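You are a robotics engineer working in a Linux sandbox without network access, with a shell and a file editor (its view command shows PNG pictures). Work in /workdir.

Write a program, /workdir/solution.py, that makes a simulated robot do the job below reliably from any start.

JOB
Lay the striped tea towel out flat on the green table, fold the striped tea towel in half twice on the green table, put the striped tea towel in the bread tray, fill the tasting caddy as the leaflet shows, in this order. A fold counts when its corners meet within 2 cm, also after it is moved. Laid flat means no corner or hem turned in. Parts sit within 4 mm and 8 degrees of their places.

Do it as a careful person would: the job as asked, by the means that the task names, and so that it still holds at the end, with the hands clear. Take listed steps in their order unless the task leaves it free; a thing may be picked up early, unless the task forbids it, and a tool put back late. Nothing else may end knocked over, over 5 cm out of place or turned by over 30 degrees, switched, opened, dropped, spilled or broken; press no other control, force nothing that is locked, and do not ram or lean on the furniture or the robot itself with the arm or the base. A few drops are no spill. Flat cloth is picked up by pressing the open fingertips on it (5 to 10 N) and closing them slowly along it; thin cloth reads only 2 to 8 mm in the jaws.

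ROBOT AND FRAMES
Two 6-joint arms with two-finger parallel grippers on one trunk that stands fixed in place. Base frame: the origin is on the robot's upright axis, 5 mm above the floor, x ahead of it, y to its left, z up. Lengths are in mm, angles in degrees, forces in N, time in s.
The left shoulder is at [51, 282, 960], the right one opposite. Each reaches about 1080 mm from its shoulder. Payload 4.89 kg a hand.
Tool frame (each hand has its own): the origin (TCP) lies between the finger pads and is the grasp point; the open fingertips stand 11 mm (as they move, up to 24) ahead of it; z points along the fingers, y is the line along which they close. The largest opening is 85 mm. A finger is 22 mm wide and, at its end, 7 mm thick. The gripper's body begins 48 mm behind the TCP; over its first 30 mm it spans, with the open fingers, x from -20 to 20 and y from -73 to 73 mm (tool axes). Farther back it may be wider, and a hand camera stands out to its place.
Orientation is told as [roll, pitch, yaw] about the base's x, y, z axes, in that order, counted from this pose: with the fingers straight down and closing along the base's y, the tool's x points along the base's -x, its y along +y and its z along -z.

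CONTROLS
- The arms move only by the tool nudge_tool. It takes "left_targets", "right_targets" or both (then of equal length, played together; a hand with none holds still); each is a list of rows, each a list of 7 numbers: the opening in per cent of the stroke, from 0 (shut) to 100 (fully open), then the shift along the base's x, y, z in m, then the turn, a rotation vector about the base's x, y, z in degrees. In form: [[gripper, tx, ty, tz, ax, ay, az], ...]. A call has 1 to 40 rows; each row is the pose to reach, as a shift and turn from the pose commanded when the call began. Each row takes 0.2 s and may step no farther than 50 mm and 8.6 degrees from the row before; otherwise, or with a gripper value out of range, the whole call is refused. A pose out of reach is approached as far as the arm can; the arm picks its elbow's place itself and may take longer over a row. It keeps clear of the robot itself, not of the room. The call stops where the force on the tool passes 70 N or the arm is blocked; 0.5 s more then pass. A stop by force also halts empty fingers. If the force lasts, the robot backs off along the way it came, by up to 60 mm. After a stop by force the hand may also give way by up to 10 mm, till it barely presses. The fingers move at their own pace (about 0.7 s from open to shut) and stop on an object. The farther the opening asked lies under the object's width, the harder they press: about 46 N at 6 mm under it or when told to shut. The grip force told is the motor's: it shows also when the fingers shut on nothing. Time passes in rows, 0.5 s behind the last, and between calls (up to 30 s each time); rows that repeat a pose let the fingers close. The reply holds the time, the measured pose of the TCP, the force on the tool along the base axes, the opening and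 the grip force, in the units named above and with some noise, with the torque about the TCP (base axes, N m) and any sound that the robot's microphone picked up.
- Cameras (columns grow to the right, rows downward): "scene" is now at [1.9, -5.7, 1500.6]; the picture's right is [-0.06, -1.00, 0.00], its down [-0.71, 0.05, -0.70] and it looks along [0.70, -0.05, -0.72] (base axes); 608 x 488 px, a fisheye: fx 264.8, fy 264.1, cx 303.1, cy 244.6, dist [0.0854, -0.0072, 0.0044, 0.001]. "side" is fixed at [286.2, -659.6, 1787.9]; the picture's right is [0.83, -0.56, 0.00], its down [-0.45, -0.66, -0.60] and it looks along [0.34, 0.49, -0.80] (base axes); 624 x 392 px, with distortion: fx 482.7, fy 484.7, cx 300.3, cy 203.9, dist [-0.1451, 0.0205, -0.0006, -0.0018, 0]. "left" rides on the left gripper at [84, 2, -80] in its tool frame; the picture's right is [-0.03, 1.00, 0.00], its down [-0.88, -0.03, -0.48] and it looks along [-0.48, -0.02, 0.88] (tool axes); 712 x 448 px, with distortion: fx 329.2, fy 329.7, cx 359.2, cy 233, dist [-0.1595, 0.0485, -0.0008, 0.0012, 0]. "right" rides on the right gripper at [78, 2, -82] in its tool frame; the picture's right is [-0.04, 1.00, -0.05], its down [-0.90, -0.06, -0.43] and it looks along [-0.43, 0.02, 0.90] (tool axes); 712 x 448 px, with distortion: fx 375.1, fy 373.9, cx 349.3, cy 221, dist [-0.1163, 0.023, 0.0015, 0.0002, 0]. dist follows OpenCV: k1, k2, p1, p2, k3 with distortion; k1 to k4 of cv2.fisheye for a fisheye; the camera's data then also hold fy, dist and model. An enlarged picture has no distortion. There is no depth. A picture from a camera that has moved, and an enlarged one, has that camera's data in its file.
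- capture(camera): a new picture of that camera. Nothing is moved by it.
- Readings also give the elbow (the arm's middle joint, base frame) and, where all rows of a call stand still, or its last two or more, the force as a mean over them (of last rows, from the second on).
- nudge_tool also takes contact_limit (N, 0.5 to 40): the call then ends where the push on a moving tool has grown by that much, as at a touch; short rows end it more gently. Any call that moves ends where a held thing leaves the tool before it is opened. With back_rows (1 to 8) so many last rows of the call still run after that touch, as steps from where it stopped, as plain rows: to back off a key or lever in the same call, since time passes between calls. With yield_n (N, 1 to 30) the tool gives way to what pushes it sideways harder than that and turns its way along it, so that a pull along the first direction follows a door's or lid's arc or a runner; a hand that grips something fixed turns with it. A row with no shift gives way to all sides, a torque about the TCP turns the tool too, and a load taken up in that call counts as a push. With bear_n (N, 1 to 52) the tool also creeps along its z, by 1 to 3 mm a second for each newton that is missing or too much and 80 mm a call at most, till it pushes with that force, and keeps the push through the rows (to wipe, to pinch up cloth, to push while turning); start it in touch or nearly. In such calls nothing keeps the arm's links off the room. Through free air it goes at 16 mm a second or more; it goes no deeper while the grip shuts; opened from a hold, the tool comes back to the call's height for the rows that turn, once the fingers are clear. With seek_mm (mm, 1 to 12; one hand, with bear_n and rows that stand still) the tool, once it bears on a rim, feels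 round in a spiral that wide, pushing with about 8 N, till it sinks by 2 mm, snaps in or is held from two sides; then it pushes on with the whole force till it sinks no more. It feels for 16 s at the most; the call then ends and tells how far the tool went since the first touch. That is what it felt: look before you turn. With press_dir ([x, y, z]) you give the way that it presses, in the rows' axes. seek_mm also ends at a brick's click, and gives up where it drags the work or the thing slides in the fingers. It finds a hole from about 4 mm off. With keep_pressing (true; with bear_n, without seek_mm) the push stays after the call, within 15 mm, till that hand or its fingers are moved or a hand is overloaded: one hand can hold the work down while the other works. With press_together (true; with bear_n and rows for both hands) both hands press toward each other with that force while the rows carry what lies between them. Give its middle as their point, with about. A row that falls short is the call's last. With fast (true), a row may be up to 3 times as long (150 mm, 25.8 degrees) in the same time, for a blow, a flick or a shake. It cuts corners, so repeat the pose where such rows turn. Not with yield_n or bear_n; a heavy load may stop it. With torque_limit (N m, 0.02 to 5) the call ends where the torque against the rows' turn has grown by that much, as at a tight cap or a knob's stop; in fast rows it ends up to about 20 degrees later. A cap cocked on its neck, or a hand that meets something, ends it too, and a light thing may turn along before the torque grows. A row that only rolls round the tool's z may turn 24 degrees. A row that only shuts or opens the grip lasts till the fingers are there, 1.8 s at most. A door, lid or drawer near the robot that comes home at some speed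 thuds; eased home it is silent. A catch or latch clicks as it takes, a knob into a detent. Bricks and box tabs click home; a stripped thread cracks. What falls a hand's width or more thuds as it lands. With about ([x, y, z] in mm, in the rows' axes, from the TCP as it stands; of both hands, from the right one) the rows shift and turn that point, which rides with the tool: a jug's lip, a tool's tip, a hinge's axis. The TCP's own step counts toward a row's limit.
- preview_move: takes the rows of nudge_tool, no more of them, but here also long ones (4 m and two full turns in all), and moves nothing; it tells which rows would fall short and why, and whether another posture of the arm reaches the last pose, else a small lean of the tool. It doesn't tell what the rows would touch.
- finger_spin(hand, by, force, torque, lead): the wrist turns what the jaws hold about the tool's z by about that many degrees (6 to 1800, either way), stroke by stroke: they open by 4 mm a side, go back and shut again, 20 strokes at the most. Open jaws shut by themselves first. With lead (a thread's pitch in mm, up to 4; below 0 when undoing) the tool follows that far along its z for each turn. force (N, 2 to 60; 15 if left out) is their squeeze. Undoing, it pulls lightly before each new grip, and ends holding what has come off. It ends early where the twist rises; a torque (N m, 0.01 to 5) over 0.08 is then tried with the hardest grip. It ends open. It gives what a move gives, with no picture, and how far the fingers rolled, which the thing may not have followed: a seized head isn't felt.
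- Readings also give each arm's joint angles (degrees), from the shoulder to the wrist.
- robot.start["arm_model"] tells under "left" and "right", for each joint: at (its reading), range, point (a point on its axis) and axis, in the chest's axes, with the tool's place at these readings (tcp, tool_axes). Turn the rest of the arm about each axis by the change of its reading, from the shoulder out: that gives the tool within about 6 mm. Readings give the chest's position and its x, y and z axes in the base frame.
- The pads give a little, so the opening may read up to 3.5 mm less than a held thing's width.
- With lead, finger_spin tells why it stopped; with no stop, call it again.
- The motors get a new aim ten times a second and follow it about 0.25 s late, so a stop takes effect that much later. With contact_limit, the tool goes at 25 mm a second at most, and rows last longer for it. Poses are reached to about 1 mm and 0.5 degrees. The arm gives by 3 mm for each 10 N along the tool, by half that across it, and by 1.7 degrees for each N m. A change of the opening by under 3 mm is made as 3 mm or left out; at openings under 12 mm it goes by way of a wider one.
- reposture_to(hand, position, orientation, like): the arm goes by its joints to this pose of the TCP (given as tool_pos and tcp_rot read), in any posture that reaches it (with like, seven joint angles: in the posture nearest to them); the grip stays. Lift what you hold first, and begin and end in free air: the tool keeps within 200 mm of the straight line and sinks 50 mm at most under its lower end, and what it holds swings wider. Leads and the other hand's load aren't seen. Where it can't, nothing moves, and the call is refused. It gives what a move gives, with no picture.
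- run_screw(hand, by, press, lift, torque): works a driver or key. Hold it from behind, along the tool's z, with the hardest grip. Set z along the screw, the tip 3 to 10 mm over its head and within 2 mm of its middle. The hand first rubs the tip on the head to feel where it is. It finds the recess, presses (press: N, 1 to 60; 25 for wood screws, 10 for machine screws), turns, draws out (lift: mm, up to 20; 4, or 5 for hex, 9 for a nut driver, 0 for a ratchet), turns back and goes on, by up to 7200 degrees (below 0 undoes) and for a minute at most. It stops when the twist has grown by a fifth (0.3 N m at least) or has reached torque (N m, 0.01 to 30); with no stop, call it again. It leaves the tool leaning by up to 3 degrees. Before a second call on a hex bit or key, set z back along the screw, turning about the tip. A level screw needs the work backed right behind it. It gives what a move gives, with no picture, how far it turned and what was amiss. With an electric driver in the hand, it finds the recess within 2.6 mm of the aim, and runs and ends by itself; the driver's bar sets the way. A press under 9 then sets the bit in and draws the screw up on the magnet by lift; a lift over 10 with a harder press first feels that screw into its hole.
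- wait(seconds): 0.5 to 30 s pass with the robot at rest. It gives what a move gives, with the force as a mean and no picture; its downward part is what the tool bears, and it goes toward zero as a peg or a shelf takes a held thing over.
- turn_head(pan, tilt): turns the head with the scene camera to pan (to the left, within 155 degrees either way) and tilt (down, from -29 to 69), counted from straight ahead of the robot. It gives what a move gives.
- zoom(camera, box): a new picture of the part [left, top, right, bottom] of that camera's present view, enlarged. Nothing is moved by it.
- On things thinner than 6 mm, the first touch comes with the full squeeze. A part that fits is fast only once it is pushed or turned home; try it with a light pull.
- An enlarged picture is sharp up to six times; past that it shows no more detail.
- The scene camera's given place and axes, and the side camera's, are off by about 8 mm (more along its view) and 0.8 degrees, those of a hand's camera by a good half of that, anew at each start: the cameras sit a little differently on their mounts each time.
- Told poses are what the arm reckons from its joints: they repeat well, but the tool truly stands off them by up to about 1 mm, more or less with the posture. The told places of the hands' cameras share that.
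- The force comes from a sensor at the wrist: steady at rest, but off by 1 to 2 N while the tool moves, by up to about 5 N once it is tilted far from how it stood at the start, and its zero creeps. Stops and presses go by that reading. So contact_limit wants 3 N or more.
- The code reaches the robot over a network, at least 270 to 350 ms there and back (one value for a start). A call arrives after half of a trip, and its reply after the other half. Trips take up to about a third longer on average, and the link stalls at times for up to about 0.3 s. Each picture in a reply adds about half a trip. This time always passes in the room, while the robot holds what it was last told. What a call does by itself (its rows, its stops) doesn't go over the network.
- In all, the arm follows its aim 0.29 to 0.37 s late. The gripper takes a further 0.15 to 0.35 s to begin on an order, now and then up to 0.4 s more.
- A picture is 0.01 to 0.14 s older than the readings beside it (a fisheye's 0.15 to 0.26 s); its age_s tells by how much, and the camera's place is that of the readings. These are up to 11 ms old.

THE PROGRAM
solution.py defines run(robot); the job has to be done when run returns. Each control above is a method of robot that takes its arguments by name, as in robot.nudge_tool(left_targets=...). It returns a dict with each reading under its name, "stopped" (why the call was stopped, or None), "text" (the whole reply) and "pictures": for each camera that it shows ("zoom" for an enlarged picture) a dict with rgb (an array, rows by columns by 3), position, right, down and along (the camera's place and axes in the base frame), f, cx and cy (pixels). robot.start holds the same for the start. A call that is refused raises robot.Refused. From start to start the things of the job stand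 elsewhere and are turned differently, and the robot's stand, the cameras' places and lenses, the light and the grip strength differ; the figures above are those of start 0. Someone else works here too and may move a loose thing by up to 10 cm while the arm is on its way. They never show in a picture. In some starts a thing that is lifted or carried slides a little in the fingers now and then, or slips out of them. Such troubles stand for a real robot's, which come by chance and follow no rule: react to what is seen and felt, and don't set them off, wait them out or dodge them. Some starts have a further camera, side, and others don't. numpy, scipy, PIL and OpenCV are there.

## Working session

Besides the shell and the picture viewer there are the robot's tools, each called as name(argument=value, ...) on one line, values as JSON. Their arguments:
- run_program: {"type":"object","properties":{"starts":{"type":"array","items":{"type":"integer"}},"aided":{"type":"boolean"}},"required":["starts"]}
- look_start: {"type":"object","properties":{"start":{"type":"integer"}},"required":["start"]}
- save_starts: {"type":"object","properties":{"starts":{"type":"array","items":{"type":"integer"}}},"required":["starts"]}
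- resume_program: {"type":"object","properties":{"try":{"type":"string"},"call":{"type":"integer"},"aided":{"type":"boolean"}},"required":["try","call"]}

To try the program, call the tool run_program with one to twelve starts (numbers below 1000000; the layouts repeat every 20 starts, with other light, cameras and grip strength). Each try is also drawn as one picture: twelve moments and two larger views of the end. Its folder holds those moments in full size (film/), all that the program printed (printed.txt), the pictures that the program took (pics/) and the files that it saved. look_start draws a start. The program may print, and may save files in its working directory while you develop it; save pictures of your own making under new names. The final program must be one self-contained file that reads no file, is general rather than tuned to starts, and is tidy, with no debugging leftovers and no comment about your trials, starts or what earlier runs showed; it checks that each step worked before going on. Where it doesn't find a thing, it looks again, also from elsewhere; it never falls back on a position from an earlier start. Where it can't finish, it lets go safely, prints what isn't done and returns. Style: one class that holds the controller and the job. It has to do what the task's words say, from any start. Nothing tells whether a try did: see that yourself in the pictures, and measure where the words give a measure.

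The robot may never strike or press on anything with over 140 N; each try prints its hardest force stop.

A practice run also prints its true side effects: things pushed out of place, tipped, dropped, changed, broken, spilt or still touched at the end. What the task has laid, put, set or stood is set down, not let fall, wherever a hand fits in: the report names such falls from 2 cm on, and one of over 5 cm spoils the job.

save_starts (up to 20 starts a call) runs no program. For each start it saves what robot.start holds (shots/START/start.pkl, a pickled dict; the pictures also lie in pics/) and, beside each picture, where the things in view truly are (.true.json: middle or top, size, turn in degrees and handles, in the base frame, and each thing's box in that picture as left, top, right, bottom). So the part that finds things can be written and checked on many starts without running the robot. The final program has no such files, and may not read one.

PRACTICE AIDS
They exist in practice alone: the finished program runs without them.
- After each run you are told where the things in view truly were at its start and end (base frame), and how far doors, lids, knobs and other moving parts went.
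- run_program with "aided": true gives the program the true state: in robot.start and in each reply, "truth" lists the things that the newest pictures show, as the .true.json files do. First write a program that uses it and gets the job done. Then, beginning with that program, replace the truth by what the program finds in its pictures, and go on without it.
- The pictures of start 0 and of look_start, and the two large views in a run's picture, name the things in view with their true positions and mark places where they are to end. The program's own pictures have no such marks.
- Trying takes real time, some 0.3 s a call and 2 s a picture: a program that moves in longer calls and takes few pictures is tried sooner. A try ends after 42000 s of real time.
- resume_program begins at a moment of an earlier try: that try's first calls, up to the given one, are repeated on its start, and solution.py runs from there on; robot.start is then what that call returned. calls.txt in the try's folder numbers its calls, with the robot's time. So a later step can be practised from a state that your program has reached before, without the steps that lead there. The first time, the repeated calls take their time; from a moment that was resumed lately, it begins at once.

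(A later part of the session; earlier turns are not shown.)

```bash
cd /workdir && cat dev.py | sed -n 1,200p | grep -n "def " ; grep -n "look_at\|\.relief(\|locate(\|find_pose\|self.leaflet = \|self.leaflet," src/*.py; sed -n '/def __init__/,/def debug/p' src/m_motion.py; sed -n '/def clear_bed/,/def make_room/p;/def make_room/,/^    def [a-l]/p' src/r_towel.py
```

```text
3:def load_core():
9:    def __init__(s,robot):
16:    def log(s,*a):
18:    def thing(s,name): return [t for t in s.truth if name in t['name']]
19:    def __getattr__(s,name):
20:        def call(**kw):
38:def pics(run):
44:def pic(f):
46:def replies(run):
52:def sheet(name,ims,cols,rgb=True):
59:def label(im,t,p=(4,16)):
61:def offline(cls=None):
65:def sub(f,a,b,n=1):
67:def redef(f,code):
71:    ind=re.search(r'^( *)def ',code,re.M).group(1)
72:    for part in re.split(rf'^(?={ind}def )',code,flags=re.M):
74:        name=re.match(r' *def (\w+)',part).group(1); part=part.rstrip('\n')+'\n'
75:        m=re.search(rf'^{ind}def {name}\(.*\n(?:\n*{ind}    .*\n)*',s,re.M)
78:def undef(f,*names):
82:        m=re.search(rf'(?<=\n)\n+^( {{0,4}})def {name}\(.*\n(?:\n*\1    .*\n)*',s,re.M); s=s[:m.start()]+s[m.end():]
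85:def decode(r): return {**r,'pictures':{c:{**p,'rgb':cv2.imdecode(p['rgb'],1)} for c,p in r['pictures'].items()}}
86:def save(j,name):
88:def restore(j,run,name,live=True):
92:def startno(): return int(os.getcwd().split('start')[-1].split('_')[0])
93:def trace(cls,*names):
95:        def w(self,*a,_f=getattr(cls,n),_n=n,**k):
98:def short(x):
src/c_things.py:271:def find_pose(views, kind, cells, free, others, floor, scale):
src/m_motion.py:18:        self.edge = self.ahead = self.breadth = self.leaflet = None
src/n_survey.py:107:        self.leaflet = self.map_leaflet(self.bare_cells(views, self.cells, margin=0.035)[0], depth > far - 60)
src/n_survey.py:232:        heights = np.maximum(self.leaflet, (beside > 15) * np.where(depth > 190, 170.0, 33.0 * (depth > 0)))
src/p_parts.py:12:        room = self.room_map(np.maximum(self.relief(self.others(part)), extra))
src/p_parts.py:57:        if not any(self.spot_part(part, self.look_at(part, *side, 5, 12)) for side in ((0, 270), (50, 340), (-50, 380))):
src/p_parts.py:76:        heights = cv2.dilate(np.maximum(self.relief(self.others(part)), extra), disc(48 / CELL))
src/p_parts.py:120:    def look_at(self, part, yaw, height, back, off):
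src/p_parts.py:140:    def locate(self, part, views, region):
src/p_parts.py:146:        pose = find_pose(views, part["kind"], self.cells, free, places, self.floor, self.scale)
src/p_parts.py:154:        views = [self.look_at(part, yaw, 280, 0, 30) for yaw in (-90, 0, 90)]
src/p_parts.py:158:        pose = self.locate(part, views, np.linalg.norm(self.cells - part["place"], axis=-1) < radius)
src/p_parts.py:168:                if self.locate(part, views, self.top) is not None:
src/p_parts.py:202:        room = self.room_map(np.maximum(self.relief(self.others(part)), extra))
src/q_cloth.py:37:        ground = cv2.dilate(self.relief(self.parts), disc(30 / CELL))
src/q_cloth.py:39:        lowest = 1.25 * cv2.dilate(self.relief(self.parts), disc(18 / CELL))
src/q_cloth.py:73:        room, plans = self.room_map(self.relief(self.parts)), []
src/r_towel.py:46:            room = self.room_map(np.maximum(self.relief(self.others(part)), heap))[0]
src/r_towel.py:78:        free = (self.top & ~grow(self.relief(self.parts) > 0, 1))[self.cell_of(points)]
src/r_towel.py:220:        other, room = self.balls(OTHER[hand], *self.aim[OTHER[hand]], 0.0), self.room_map(self.relief(self.parts))
src/r_towel.py:340:        free = (self.top & ~grow(self.relief(self.parts) > 0, 1))[self.cell_of(strip)]
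src/r_towel.py:412:        things = grow((self.relief(self.parts, tray=False) > 0) & (self.leaflet == 0), 3)
src/s_fold.py:36:        room = self.room_map(self.relief(self.parts))[0]
    def __init__(self, robot):
        self.robot = robot
        self.state = dict(robot.start)
        self.aim = {hand: self.pose(hand) for hand in HANDS}
        self.opening = {hand: min(self.gap(hand), 85.0) for hand in HANDS}
        self.arm = {hand: self.measure_arm(hand) for hand in HANDS}
        self.mount = {camera: np.zeros(6) for camera in (*HANDS, "scene")}
        self.cells = grid((400, -800), (1350, 850), CELL)
        self.top = np.ones(self.cells.shape[:2], bool)
        self.floor = 750.0
        self.scale = 1.0
        self.parts, self.fumbled = [], None
        self.edge = self.ahead = self.breadth = self.leaflet = None
        self.tray = self.caddy = self.bed = self.bed_depth = None
        self.tray_leeway = 38.0
        self.done = self.misses = 0
        self.facing = dict.fromkeys(HANDS, 0.0)

    # ------------------------------------------------------------ arms

    def pose(self, hand):
        axes = Rotation.from_euler("xyz", self.state[hand + "_tcp_rot"], degrees=True).as_matrix()
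        return np.array(self.state[hand + "_tool_pos"], float), axes @ FINGERS_DOWN

    def gap(self, hand):
        return float(self.state[hand + "_finger_gap"])

    def force(self, hand):
        return np.array(self.state[hand + "_wrist_force"], float)

    def measure_arm(self, hand):
        """The arm's link lengths and the place of its camera."""
        model = self.robot.start["arm_model"][hand]
        point, axis = np.array(model["point"]), np.array(model["axis"])
        upper, lower = (np.linalg.norm(np.cross(point[a] - point[b], axis[1])) for a, b in ((1, 3), (3, 4)))
        position, axes = self.pose(hand)
        camera = self.robot.start["pictures"][hand]
        return {"base": point[0] + self.state["chest position"], "upper": upper, "lower": lower,
                "offset": (point[5] - point[0]) @ axis[1],
                "wrist": abs((point[6] - point[5]) @ axis[5]),
                "tool": abs((point[5] - model["tcp"]) @ axis[6]),
                "camera": (np.array(camera["position"]) - 14 * np.array(camera["along"]) - position) @ axes}

    def play(self, rows, **options):
        """Send rows of (position, axes, opening) for one or both hands; tell whether they ran to the end."""
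        count = len(next(iter(rows.values())))
        for first in range(0, max(count - 1, 1), 39):
            batch = {hand: rows[hand][first:first + 40] for hand in rows}
            targets = {hand + "_targets": [[float(np.clip(opening / 0.85, 0, 100)),
                                            *((position - self.aim[hand][0]) / 1000).tolist(),
                                            *turn_between(self.aim[hand][1], axes).tolist()]
                                           for position, axes, opening in batch[hand]] for hand in batch}
            self.state.update(self.robot.nudge_tool(**targets, **options))
            short = False
            for hand in batch:
                position, axes, self.opening[hand] = batch[hand][-1]
                reached, reached_axes = self.pose(hand)
                off = max(dist(position, reached) / 2.5, np.linalg.norm(turn_between(axes, reached_axes)) / 1.5)
                short |= off > 2 and "bear_n" not in options
                share = 1.0 if off > 1 or self.state["stopped"] else 0.3
                self.aim[hand] = (position + share * (reached - position),
                                  turn(share * turn_between(axes, reached_axes)) @ axes)
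            if short or self.state["stopped"]:
                return False
        return True

    def move(self, paths, speed=220.0, settle=0, **options):
        """Lead hands together through equally many (position, axes, opening) waypoints; None keeps a value."""
        rows = {hand: [] for hand in paths}
        last = {hand: (*self.aim[hand], self.opening[hand]) for hand in paths}
        for waypoints in zip(*paths.values()):
            goal = {hand: tuple(old if new is None else new for old, new in zip(last[hand], waypoint))
                    for hand, waypoint in zip(paths, waypoints)}
            spin = {hand: turn_between(last[hand][1], goal[hand][1]) for hand in paths}
            count = int(max(max(dist(goal[hand][0], last[hand][0]) / (0.2 * speed),
                                np.linalg.norm(spin[hand]) / 7.5) for hand in paths)) + 1
            for hand in paths:
                shift = goal[hand][0] - last[hand][0]
                rows[hand] += [(last[hand][0] + shift * k / count, turn(spin[hand] * k / count) @ last[hand][1],
                                goal[hand][2]) for k in range(1, count + 1)]
            last = goal
        return self.play({hand: rows[hand] + rows[hand][-1:] * settle for hand in rows}, **options)

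    def wrist_joints(self, hand, position, axes):
        """The three wrist joints' places at a tool pose, from the tool inward."""
        arm = self.arm[hand]
        last = position - arm["tool"] * axes[:, 2]
        out = (last - arm["base"])[:2]
        swing = np.degrees(np.arcsin(np.clip(arm["offset"] / np.linalg.norm(out), -1, 1)))
        normal = at(across(heading(bearing(out) - swing)), 0.0)
        middle = last - arm["wrist"] * unit(np.cross(axes[:, 2], normal))
        return last, middle, middle - arm["offset"] * normal

    def slack(self, hand, position, axes):
        """How much farther the arm could stretch at a tool pose."""
        arm = self.arm[hand]
        return arm["upper"] + arm["lower"] - dist(self.wrist_joints(hand, position, axes)[2], arm["base"])

    def outward(self, hand, place):
        """The bearing of a place from the arm's base."""
        return bearing(place[:2] - self.arm[hand]["base"][:2])

    def balls(self, hand, position, axes, opening):
        """Hand, wrist and the end of the forearm at a tool pose, as balls (x, y, z, radius)."""
        arm = self.arm[hand]
        tool = np.vstack([finger_balls(opening), [*arm["camera"], 27],
                          [(0, 0, -z, r) for z, r in ((75, 36), (115, 55), (160, 42), (200, 42), (248, 48))]])
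        last, middle, first = self.wrist_joints(hand, position, axes)
        span = min(dist(first, arm["base"]), arm["upper"] + arm["lower"])
        inward = unit(arm["base"] - first)
        cosine = (span ** 2 + arm["lower"] ** 2 - arm["upper"] ** 2) / (2 * span * arm["lower"])
        forearm = cosine * inward + np.sqrt(max(1 - cosine ** 2, 0)) * unit(UP - inward[2] * inward)
        wrist = [(last + middle) / 2, middle, (middle + first) / 2, *(first + k * forearm for k in (0, 70, 140, 210))]
        return np.vstack([np.c_[position + tool[:, :3] @ axes.T, tool[:, 3]], np.c_[wrist, np.full(len(wrist), 50.0)]])

    def fingertips(self, place, height, axes, opening):
        """The waypoint that has the fingertips' lowest edge at this height over a place on the table."""
        overhang = 11 * abs(axes[2, 0]) + (opening / 2 + 7) * abs(axes[2, 1])
        return at(place, self.floor + height + overhang) - tip_reach(opening) * axes[:, 2], axes, opening

    def travel(self, goals, height=130.0, **options):
        """Bring hands to waypoints by way of a height over the table, turning each wrist within its range."""
        paths = {}
        spins = {hand: self.wrist_yaw(hand, *goal[:2]) - self.wrist_yaw(hand, *self.aim[hand])
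                 for hand, goal in goals.items()}
        shares = np.linspace(0, 1, 3 + int(max(map(abs, spins.values())) / 23))
        for hand, (position, axes, opening) in goals.items():
            start, start_axes = self.aim[hand]
            lifted, over = (at(p, max(p[2], self.floor + height)) for p in (start, position))
            tilt = turn_between(start_axes, turn(-spins[hand] * UP) @ axes)
            paths[hand] = []
            for share in shares:
                between = turn(share * spins[hand] * UP) @ turn(share * tilt) @ start_axes
                point = lifted + share * (over - lifted)
                while self.slack(hand, point, between) < 6:
                    point = point + 4 * unit(self.arm[hand]["base"] - point) * [1, 1, 0.2]
                paths[hand].append((point, between, opening if share else None))
            paths[hand].append((position, None, None))
        return self.move(paths, **options) and self.arrived(goals)

    def arrived(self, goals):
        return all(dist(self.pose(hand)[0], goal[0]) < 4 for hand, goal in goals.items())

    def rest(self, hand):
        """A waypoint out of the way of the other arm and of the head's view."""
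        return self.arm[hand]["base"] + [420, SIDE[hand] * 110, 110], attitude(), 85.0

    def retire(self, hand):
        if dist(self.aim[hand][0], self.rest(hand)[0]) > 20:
            self.travel({hand: self.rest(hand)})

    def look(self, camera, around=None):
        """A new view with the table's shade; with base-frame points given, one that is enlarged on them."""
        view = self.tinted(self.unmasked(camera, self.robot.capture(camera=camera)["pictures"][camera]))
        if around is None:
            return view
        pixels = np.clip(project(view, around), 0, view["rgb"].shape[1::-1])
        box = np.r_[np.floor(pixels.min(axis=0)), np.ceil(pixels.max(axis=0))].astype(int)
        if min(box[2:] - box[:2]) < 20:
            return view
        return self.tinted(self.unmasked(camera, self.robot.zoom(camera=camera, box=box.tolist())["pictures"]["zoom"]))

    def unmasked(self, camera, picture, stance=None):
        """The view of a picture, without the parts that the camera's own fingers and the other arm hide."""
        view = make_view(picture, self.mount[camera])
        if camera in HANDS:
            stance = stance or self.stance()
            position, axes, opening = stance[camera]
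            view["hidden"] = np.zeros(view["rgb"].shape[:2], np.uint8)
            half, tip = opening / 2, tip_reach(opening)
            finger = [(14, half - 3, tip + 3), (14, half + 12, tip + 3), (15, half - 3, tip - 40), (16, half + 24, tip - 40)]
            links = finger[2:] + [(22, 5, -50), (22, 76, -50), (20, half + 35, tip - 48)]
            bodies = [np.array([(a * x, side * y, z) for x, y, z in shape for a in (1, -1)]) @ axes.T + position
                      for shape, side in itertools.product((finger, links), (1, -1))]
            sphere = np.vstack([np.roll(at(ring(16), 0.0), k, axis=1) for k in range(3)])
            bodies += [ball[:3] + 1.15 * ball[3] * sphere for ball in self.balls(OTHER[camera], *stance[OTHER[camera]])]
            for pixels in (project(view, body) for body in bodies):
                if (pixels[:, 0] > -1e3).sum() > 2:
                    cv2.fillConvexPoly(view["hidden"], cv2.convexHull(pixels[pixels[:, 0] > -1e3].astype(np.int32)), 1)
        return view

    def wrist_yaw(self, hand, position, axes):
        """The tool's yaw, counted without a jump over the range of the arm's last joint."""
        straight = self.straight(hand, position, axes)
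        return straight + wrap(bearing([axes[1, 1] - axes[0, 0], -axes[1, 0] - axes[0, 1]]) - straight)

    def straight(self, hand, position, axes):
        """The yaw at which the arm's last joint is in the middle of its range."""
        return self.outward(hand, self.wrist_joints(hand, position, axes)[2])

    def stance(self):
        """Both hands' poses and openings."""
        return {hand: (*self.pose(hand), self.gap(hand)) for hand in HANDS}
    def clear_bed(self, towel):
        """Set aside the parts that stand where the towel is to be spread; tell whether there were any."""
        heap = np.zeros(self.top.shape)
        heap[self.cell_of(cloth_points(towel, 12))] = 45
        left = self.on_table(self.cells)[..., 1]
        usable = (shrink(self.top, 36 / CELL) & (left < self.bed)
                  & (np.linalg.norm(self.cells - self.arm["right"]["base"][:2], axis=-1) < 900))
        moved = False
        if self.stand_up(heap):
            return True
        for part in sorted(self.parts, key=lambda p: abs(self.on_table(p["place"])[1] - self.bed)):
            aside = abs(left - self.bed) - TOWEL_WIDTH / 2 - (95 if part["kind"] == "pot" else 70)
            room = self.room_map(np.maximum(self.relief(self.others(part)), heap))[0]
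            merit = np.where(usable & (room > 34), np.minimum(room, 48) - 0.01 * room + np.minimum(aside, 15), -1e3)
            goal = np.unravel_index(merit.argmax(), merit.shape)
            now = aside[self.cell_of(part["place"])]
            if now < 0 and merit[goal] > -500 and aside[goal] > now + 14:
                moved = True
                if not self.carry_part(part, self.cells[goal], extra=heap):
                    break
        return moved

    def make_room(self):
    def make_room(self):
        """Move aside what leaves the towel too little room, and look at the things again after that."""
        for _ in range(6):
            self.plan_bed()
            if not (self.shift_tray() or self.clear_bed(self.read_towel(self.bed_views()))):
                return
            self.see_things()

    # ------------------------------------------------------------ seeing the towel

    def bed_views(self, depth=210.0):
```

```bash
cd /workdir && cat src/r_towel.py | sed -n 1,330p
```

```text
    # ------------------------------------------------------------ making room

    def lane(self):
        """How far to the left the caddy ends, and the tray begins and ends."""
        left = self.on_table(self.cells)[..., 1]
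        return left[self.under_caddy()].max(), left[self.covers(*self.tray)].min(), left[self.covers(*self.tray)].max()

    def plan_bed(self):
        """Choose the strip of table between tray and caddy on which the towel is to lie: its middle and depth."""
        caddy, tray, _ = self.lane()
        self.bed = max((tray + caddy) / 2, caddy + TOWEL_WIDTH / 2 + np.clip(tray - caddy - TOWEL_WIDTH - 30, 30, 90))
        depth, left = np.moveaxis(self.on_table(self.cells), -1, 0)
        strip = (abs(left - self.bed) < TOWEL_WIDTH / 2 + 5) & (depth > 100)
        self.bed_depth = depth[strip & ((self.leaflet > 0) | ~self.top)].min()

    def shift_tray(self):
        """Where the bed is too narrow, draw the tray a little to the left by its rim; tell whether that was done."""
        caddy, tray, end = self.lane()
        shift = min(TOWEL_WIDTH + 80 - (tray - caddy), self.breadth / 2 + 5 - end, self.tray_leeway)
        if shift < 10:
            return False
        middle, angle, *sides = self.tray
        way, axes = heading(self.ahead + 90), attitude(self.ahead)
        rim = middle + way / np.max(2 * abs(placed(way, 0.0, -angle)) / sides)
        self.swing("left", self.fingertips(rim - 55 * way, 130, axes, 0.0), settle=1)
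        if not self.things_moved([self.look("left")]):
            self.tray_leeway -= shift
            if self.move({"left": [self.fingertips(rim - 55 * way, height, axes, 0.0) for height in (45, 16)]}):
                self.move({"left": [self.fingertips(rim + (shift - back) * way, 16, axes, 0.0) for back in (24, 24, 34)]},
                          speed=50)
        return True

    def clear_bed(self, towel):
        """Set aside the parts that stand where the towel is to be spread; tell whether there were any."""
        heap = np.zeros(self.top.shape)
        heap[self.cell_of(cloth_points(towel, 12))] = 45
        left = self.on_table(self.cells)[..., 1]
        usable = (shrink(self.top, 36 / CELL) & (left < self.bed)
                  & (np.linalg.norm(self.cells - self.arm["right"]["base"][:2], axis=-1) < 900))
        moved = False
        if self.stand_up(heap):
            return True
        for part in sorted(self.parts, key=lambda p: abs(self.on_table(p["place"])[1] - self.bed)):
            aside = abs(left - self.bed) - TOWEL_WIDTH / 2 - (95 if part["kind"] == "pot" else 70)
            room = self.room_map(np.maximum(self.relief(self.others(part)), heap))[0]
            merit = np.where(usable & (room > 34), np.minimum(room, 48) - 0.01 * room + np.minimum(aside, 15), -1e3)
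            goal = np.unravel_index(merit.argmax(), merit.shape)
            now = aside[self.cell_of(part["place"])]
            if now < 0 and merit[goal] > -500 and aside[goal] > now + 14:
                moved = True
                if not self.carry_part(part, self.cells[goal], extra=heap):
                    break
        return moved

    def make_room(self):
        """Move aside what leaves the towel too little room, and look at the things again after that."""
        for _ in range(6):
            self.plan_bed()
            if not (self.shift_tray() or self.clear_bed(self.read_towel(self.bed_views()))):
                return
            self.see_things()

    # ------------------------------------------------------------ seeing the towel

    def bed_views(self, depth=210.0):
        """Look down on the bed from both its sides."""
        middle = self.spot(depth, self.bed)
        self.travel({hand: (*self.vantage(hand, middle, self.ahead - SIDE[hand] * 90, 390, 0, 26)[:2], 14.0)
                     for hand in HANDS}, settle=2)
        return [self.look(hand) for hand in HANDS]

    def read_towel(self, views):
        """The towel as 1 mm maps of its cloth, its stripes and their parallax, and the tips of its outline."""
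        low = self.spot(240, self.bed) - 330
        points = grid(low, low + 659.5)
        bare, covered = self.bare_cells(views, points, NAP)
        free = (self.top & ~grow(self.relief(self.parts) > 0, 1))[self.cell_of(points)]
        images, seen = zip(*(sample(view, at(points, self.floor + NAP)) for view in views))
        reds = [is_red(shades(image) - view["table"]) for image, view in zip(images, views)]
        red = np.average(reds, axis=0, weights=np.array(seen) + 1e-3)
        pieces = blobs(grow(shrink(covered & ~bare & free, 3), 3), 3000)
        mask = max(pieces, key=lambda piece: red[piece].sum(), default=red < 0)
        mask = ndimage.binary_fill_holes(mask | stripe_hull(mask, red > 0.6, self.on_table(points)[..., 0]))
        red = (red * mask).astype(np.float32)
        return {"low": low, "mask": mask, "red": red, "parallax": (reds[0] ^ reds[-1]) & mask, "views": views,
                "tips": read_tips(mask, red, low) if pieces else []}

    def see_towel(self, depth=210.0):
        """Look at the towel with both hands, and make room again if things have been moved."""
        views = self.bed_views(depth)
        if self.things_moved(views):
            self.see_things()
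            self.make_room()
            views = self.bed_views(depth)
        for elsewhere in (100.0, 320.0, None):
            towel = self.read_towel(views)
            if towel["red"].sum() > 1000:
                return towel
            if elsewhere is None:
                raise Trouble("the towel was not found")
            views = self.bed_views(elsewhere)

    def corners_of(self, towel):
        """The corners of the towel's outline: near left, near right, far right, far left."""
        corners = towel["low"] + quadrangle(towel["mask"])
        return np.array(sorted(corners, key=lambda p: (bearing(p - corners.mean(axis=0)) - self.ahead - 90) % 360))

    def spread_corners(self, towel):
        """The spread towel's corners; those that droop over the table's edge are put where they would lie flat."""
        corners = self.corners_of(towel)
        lengths, widths = side_lengths(corners)
        length = max(*lengths, TOWEL_SHAPE * widths.mean())
        corners[:2] = [far + length * unit(near - far) if self.on_table(near)[0] < 2 else near
                       for near, far in zip(corners, corners[[3, 2]])]
        return corners

    # ------------------------------------------------------------ laying the towel flat

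    def abreast(self, hand, depth, height, span, lean=(0.0, 0.0)):
        """The hold of one of two hands that are side by side over the bed; they lean ahead and toward each other."""
        return np.array([*self.spot(depth, self.bed + SIDE[hand] * span / 2), height, self.ahead + self.facing[hand],
                         *placed([lean[0], -SIDE[hand] * lean[1]], 0.0, self.ahead)])

    def draw(self, *stages, **options):
        """Lead the hands that hold the cloth through stages, as abreast takes them; tell whether they kept it."""
        hands = self.holders()
        if hands:
            self.lead({hand: [self.abreast(hand, *stage) for stage in stages] for hand in hands}, **options)
        return bool(hands) and self.holders() == hands

    def lift_abreast(self, keeper):
        """Lift the towel and bring the hands side by side; the one that kept its hold turns along with the cloth."""
        self.facing[keeper] = SIDE[keeper] * 100
        tracks = {hand: [raised(self.hold(hand), max(120 - self.hold(hand)[2], 0))] for hand in HANDS}
        middle, line = (tracks["left"][0] + tracks["right"][0])[:2] / 2, (tracks["left"][0] - tracks["right"][0])[:2]
        for share, hand in itertools.product(np.linspace(0.25, 1, 4), HANDS):
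            span = min(np.linalg.norm(line), WIDEST) - 25
            hold = tracks[hand][0] + share * (self.abreast(hand, 70, HIGH, span, (0, 40)) - tracks[hand][0])
            hold[:2] = (middle + share * (self.spot(70, self.bed) - middle)
                        + SIDE[hand] * span / 2 * heading(bearing(line) + share * wrap(self.ahead + 90 - bearing(line))))
            tracks[hand].append(hold)
        self.lead(tracks, speed=180, settle=2)

    def stretch(self):
        """Draw the hands apart until the cloth is taut, though not along a whole diagonal; tell their distance."""
        if len(self.holders()) < 2 or not self.draw((70, HIGH, WIDEST, (0, 40)), speed=15, contact_limit=3.5):
            return 0.0
        self.debug("taut", dist(*(self.hold(hand)[:2] for hand in HANDS)) - 8, [self.gap(hand) for hand in HANDS])
        return dist(*(self.hold(hand)[:2] for hand in HANDS)) - 8

    def pull_over_edge(self, span, depth, height):
        """Let the towel hang before the table and draw it on over the edge, which smooths it, up to a depth."""
        return (self.draw(*[(*stage, span, (0, 40)) for stage in ((70, HIGH), (-70, HIGH - 30), (-60, 150))], speed=160)
                and self.draw((30, 110, min(span, 370), (0, 35)), (depth - 30, 70, min(span, 330), (0, 30)),
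                              (depth, height, min(span, 300), (0, 25)), speed=120))

    def trail(self, hand):
        """Let the towel hang from one hand and lower it away from the robot, so that its lowest corner trails."""
        hold, self.facing[hand] = self.hold(hand), -SIDE[hand] * 90
        self.retire(OTHER[hand])
        self.lead({hand: [np.r_[self.spot(77, self.on_table(hold)[1]), raised(hold, 200)[2:]]]}, speed=150)
        return (self.draw((100, 520, 0), (20, 520, -70), speed=160, settle=4) and self.debug("hang") is None
                and self.draw((340, 170, 240, (0, 25)), speed=120))

    def lay_out(self, left, right):
        """Take the near hem by its faces, turn the towel over and draw it on over the table's edge.

        The edge scrapes open the corners that are turned under.
        """
        along, width = unit(left - right), dist(left, right)
        self.rub({hand: [corner - 65 * across(along) - SIDE[hand] * 45 * along,
                         self.spot(65 - OVERHANG + 2, self.bed + SIDE[hand] * (width / 2 - 45))]
                  for hand, corner in zip(HANDS, (left, right))})
        self.debug("over")
        span = max(width - 80, 190)
        up, down = ([(depth, height, span, (lean, 0)) for depth, height, lean in stages] for stages in (
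            [(60, 70, 45), (130, 290, 25), (70, HIGH, 0)],
            [(-70, HIGH - 30, 0), (-50, 90, 0), (40, 45, -16), (290, 35, -35), (300, 8, -35)]))
        if not self.take_overhang({hand: self.bed + SIDE[hand] * span / 2 for hand in HANDS}):
            self.let_go(HANDS)
        elif self.draw(*up, speed=130, settle=3) and self.debug("hang") is None and self.draw(*down, speed=130, settle=1):
            self.let_go(HANDS, 22.0)
        self.put_down()

    def haul_in(self, towel):
        """Draw the towel by its far end onto the table if it hangs over the edge; tell how it lies then."""
        depth, left = self.on_table(cloth_points(towel)).T
        far = np.percentile(depth, 99)
        shift = min(min(self.bed_depth - 6, TOWEL_LENGTH + 20) - far, 140)
        row = left[abs(depth - far + 70) < 10]
        if depth.min() > 3 or shift < 12 or len(row) < 20 * 170:
            return towel
        self.rub({hand: [self.spot(far - 70 + way, row.mean() + SIDE[hand] * 72) for way in (0, shift)] for hand in HANDS})
        return self.see_towel()

    def near_hem(self, towel):
        """The left and the right corner of a short hem that lies open toward the robot, or None."""
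        depth = self.on_table(grid(towel["low"], towel["low"] + 659.5))[..., 0]
        end = towel["mask"] & (depth < depth[towel["mask"]].min(initial=999) + 150)
        if end.sum() < 20000:
            return None
        left, right = self.corners_of({**towel, "mask": blobs(end)[0]})[:2]
        along, inward = unit(right - left), across(unit(right - left))
        outside, inside = (along_line(towel, "mask", left + way * inward, right + way * inward)[1].mean()
                           for way in (-14, 14))
        red = along_line(towel, "red", left + 30 * inward - 8 * along, right + 30 * inward + 8 * along)[1]
        stripes = ndimage.label(ndimage.uniform_filter1d(red, 5) > 0.3)[1]
        self.debug("hem?", dist(left, right), inward @ heading(self.ahead), outside, inside, stripes)
        is_open = (0.8 < dist(left, right) / TOWEL_WIDTH < 1.15 and inward @ heading(self.ahead) > 0.8
                   and outside < 0.08 and inside > 0.75 and 5 <= stripes <= 7)
        return (left, right) if is_open else None

    def tip_slide(self, hand, tip, overhang):
        """The slide that brings a tip over the table's edge, and where along that; None if the hand has no room."""
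        spot = tip["point"] + (overhang + 19) * heading(tip["inward"])
        spin = np.clip(wrap(self.ahead - tip["inward"]), -50, 50)
        left = np.clip(self.on_table(spot)[1], self.bed - 110, self.bed + 110)
        goal = self.spot(-overhang, left) + (overhang + 19) * heading(tip["inward"] + spin)
        other, room = self.balls(OTHER[hand], *self.aim[OTHER[hand]], 0.0), self.room_map(self.relief(self.parts))
        for lean in (0, 8, 16, 24, 32):
            start = np.array([*spot, 0, self.ahead - SIDE[hand] * 90 - spin, *lean * heading(self.outward(hand, spot))])
            poses = [self.waypoint(start + [0, 0, up, turned, 0, 0], 24.0) for up in (2, 130) for turned in (0, spin)]
            if (self.slack(hand, *poses[0][:2]) > 8 and self.clearance(room, self.balls(hand, *poses[0])) > 2
                    and (not self.holders() or min(ball_gap(self.balls(hand, *pose), other) for pose in poses) > 12)):
                return (start, goal, spin, 24.0), left
        return None

    def take_tip(self, choices):
        """Grip, at the table's edge, the first tip of some (hand, tip) that its hand can get at; tell that hand.

        The hand's camera is put on the side of the short hem, so that the wrist can follow that hem later.
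        """
        for hand, tip in choices:
            plan = self.tip_slide(hand, tip, TIP_OVERHANGS[self.misses % len(TIP_OVERHANGS)])
            if plan:
                if not self.holders():
                    self.retire(OTHER[hand])
                facing = np.copysign(90, wrap(tip["inward"] - tip["short"]))
                taken = self.slide(hand, *plan[0]) and self.take_overhang({hand: plan[1]}, facing)
                self.misses = 0 if taken else self.misses + 1
                return hand if taken else None
        return None

    def fetch_corner(self, hand, beside):
        """Let the free hand try for the clearest corner, by choice the one beside the held one.

        Tell whether there is a need for that: there is none where a whole hem lies open.
        """
        held = self.hold(OTHER[hand])[:2]

        def merit(tip):
            if not beside:
                return tip["likeness"] - self.on_table(tip["point"])[0] / 250
            return (tip["likeness"] + 0.2 * unit(held - tip["point"]) @ heading(tip["short"])
                    - min(abs(dist(held, tip["point"]) - 245), 90) / 600)

        for _ in TIP_OVERHANGS:
            over = self.vantage(hand, self.spot(110, self.bed + SIDE[hand] * 30), self.ahead, 390, 0, 10)
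            self.travel({hand: (*over[:2], 24.0)}, settle=2)
            towel = self.read_towel([self.look(hand)])
            if self.near_hem(towel):
                return False
            tips = [tip for tip in sorted(towel["tips"], key=merit, reverse=True)
                    if (held - tip["point"]) @ heading(self.ahead) > 100 and abs(wrap(tip["inward"] - self.ahead)) < 75]
            misses = self.misses
            if not self.holders() or self.take_tip([(hand, tip) for tip in tips]) or self.misses == misses:
                break
        return True

    def put_down(self):
        """Lower whatever cloth is held onto the bed and let it go."""
        holds = {hand: self.hold(hand) for hand in self.holders()}
        if any(hold[2] > 100 or self.on_table(hold)[0] < 0 for hold in holds.values()):
            for hand in set(HANDS) - set(holds):
                self.retire(hand)
            span = min(dist(*(self.hold(hand)[:2] for hand in HANDS)), 200) * (len(holds) - 1)
            self.draw((80, HIGH, span), (300, 20, span), speed=150)
        elif any(hold[2] > 25 for hold in holds.values()):
            self.lead({hand: [raised(hold, 15 - hold[2])] for hand, hold in holds.items()}, speed=100)
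        if holds:
            self.let_go(holds)

    def unfurl(self, towel):
        """Work from any tip to the corners of a short hem, and lay the towel down with the other one in front.

        Hung from one hand, the towel's lowest point is a corner. Spread between two hands, further
        corners hang free. The hand with the fewer layers in it keeps its hold.
        """
        tips = sorted(towel["tips"], key=lambda tip: abs(wrap(tip["inward"] - self.ahead)) / 150 - tip["likeness"])
        keeper = self.take_tip([(HANDS[int(self.on_table(tip["point"])[1] < self.bed)], tip) for tip in tips])
        drawn_on = False
        for _ in range(7):
            if not (keeper and self.has_cloth(keeper) and (drawn_on or self.trail(keeper))
                    and self.fetch_corner(OTHER[keeper], drawn_on) and (drawn_on or len(self.holders()) == 2)):
                break
            drawn_on = len(self.holders()) == 2
            if drawn_on:
                self.lift_abreast(keeper)
                span = self.stretch()
                wide = span > TOWEL_WIDTH + 15
                depth, height = (300, 60) if wide else (min(self.bed_depth - 35, TOWEL_LENGTH - 10), 15)
                if not span or not self.pull_over_edge(span, depth, height):
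                    break
                if self.gap(OTHER[keeper]) < self.gap(keeper) + 0.6:
                    keeper = OTHER[keeper]
                if wide:
                    self.lead({OTHER[keeper]: [self.abreast(OTHER[keeper], 320, 20, 160, (0, 25))]}, speed=100)
                self.let_go([OTHER[keeper]])
        self.put_down()

    def square(self, towel):
        """Centre the spread towel on the bed and tug it along its shorter diagonal until it is smooth and square."""
        for attempt in range(4):
            corners = self.spread_corners(towel)
            off, middle, length = skew(corners), corners.mean(axis=0), side_lengths(corners)[0].max()
            if attempt and abs(off) < 0.8 and self.on_table(corners)[:, 0].max() < self.bed_depth - 3:
                break
            goal = self.spot(min(length / 2 + 20, self.bed_depth - length / 2 - 12), self.bed)
            spin = wrap(self.ahead - bearing(corners[2:].mean(axis=0) - middle) + off / 2)
            ends = corners[[3, 1] if off < 0 else [0, 2]] - middle
            stretch = min((5 if attempt else 12) + 4 * abs(off), 32)
            self.rub({hand: [middle + end - 70 * unit(end),
                             *(placed(end + (way - 70) * unit(end), goal, spin) for way in (0, stretch / 2))]
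                      for hand, end in zip(HANDS, ends)})
            towel = self.see_towel()
        return towel

    def is_spread(self, towel, leeway):
        """Whether the towel lies lengthways, smooth and with all of its size."""
```

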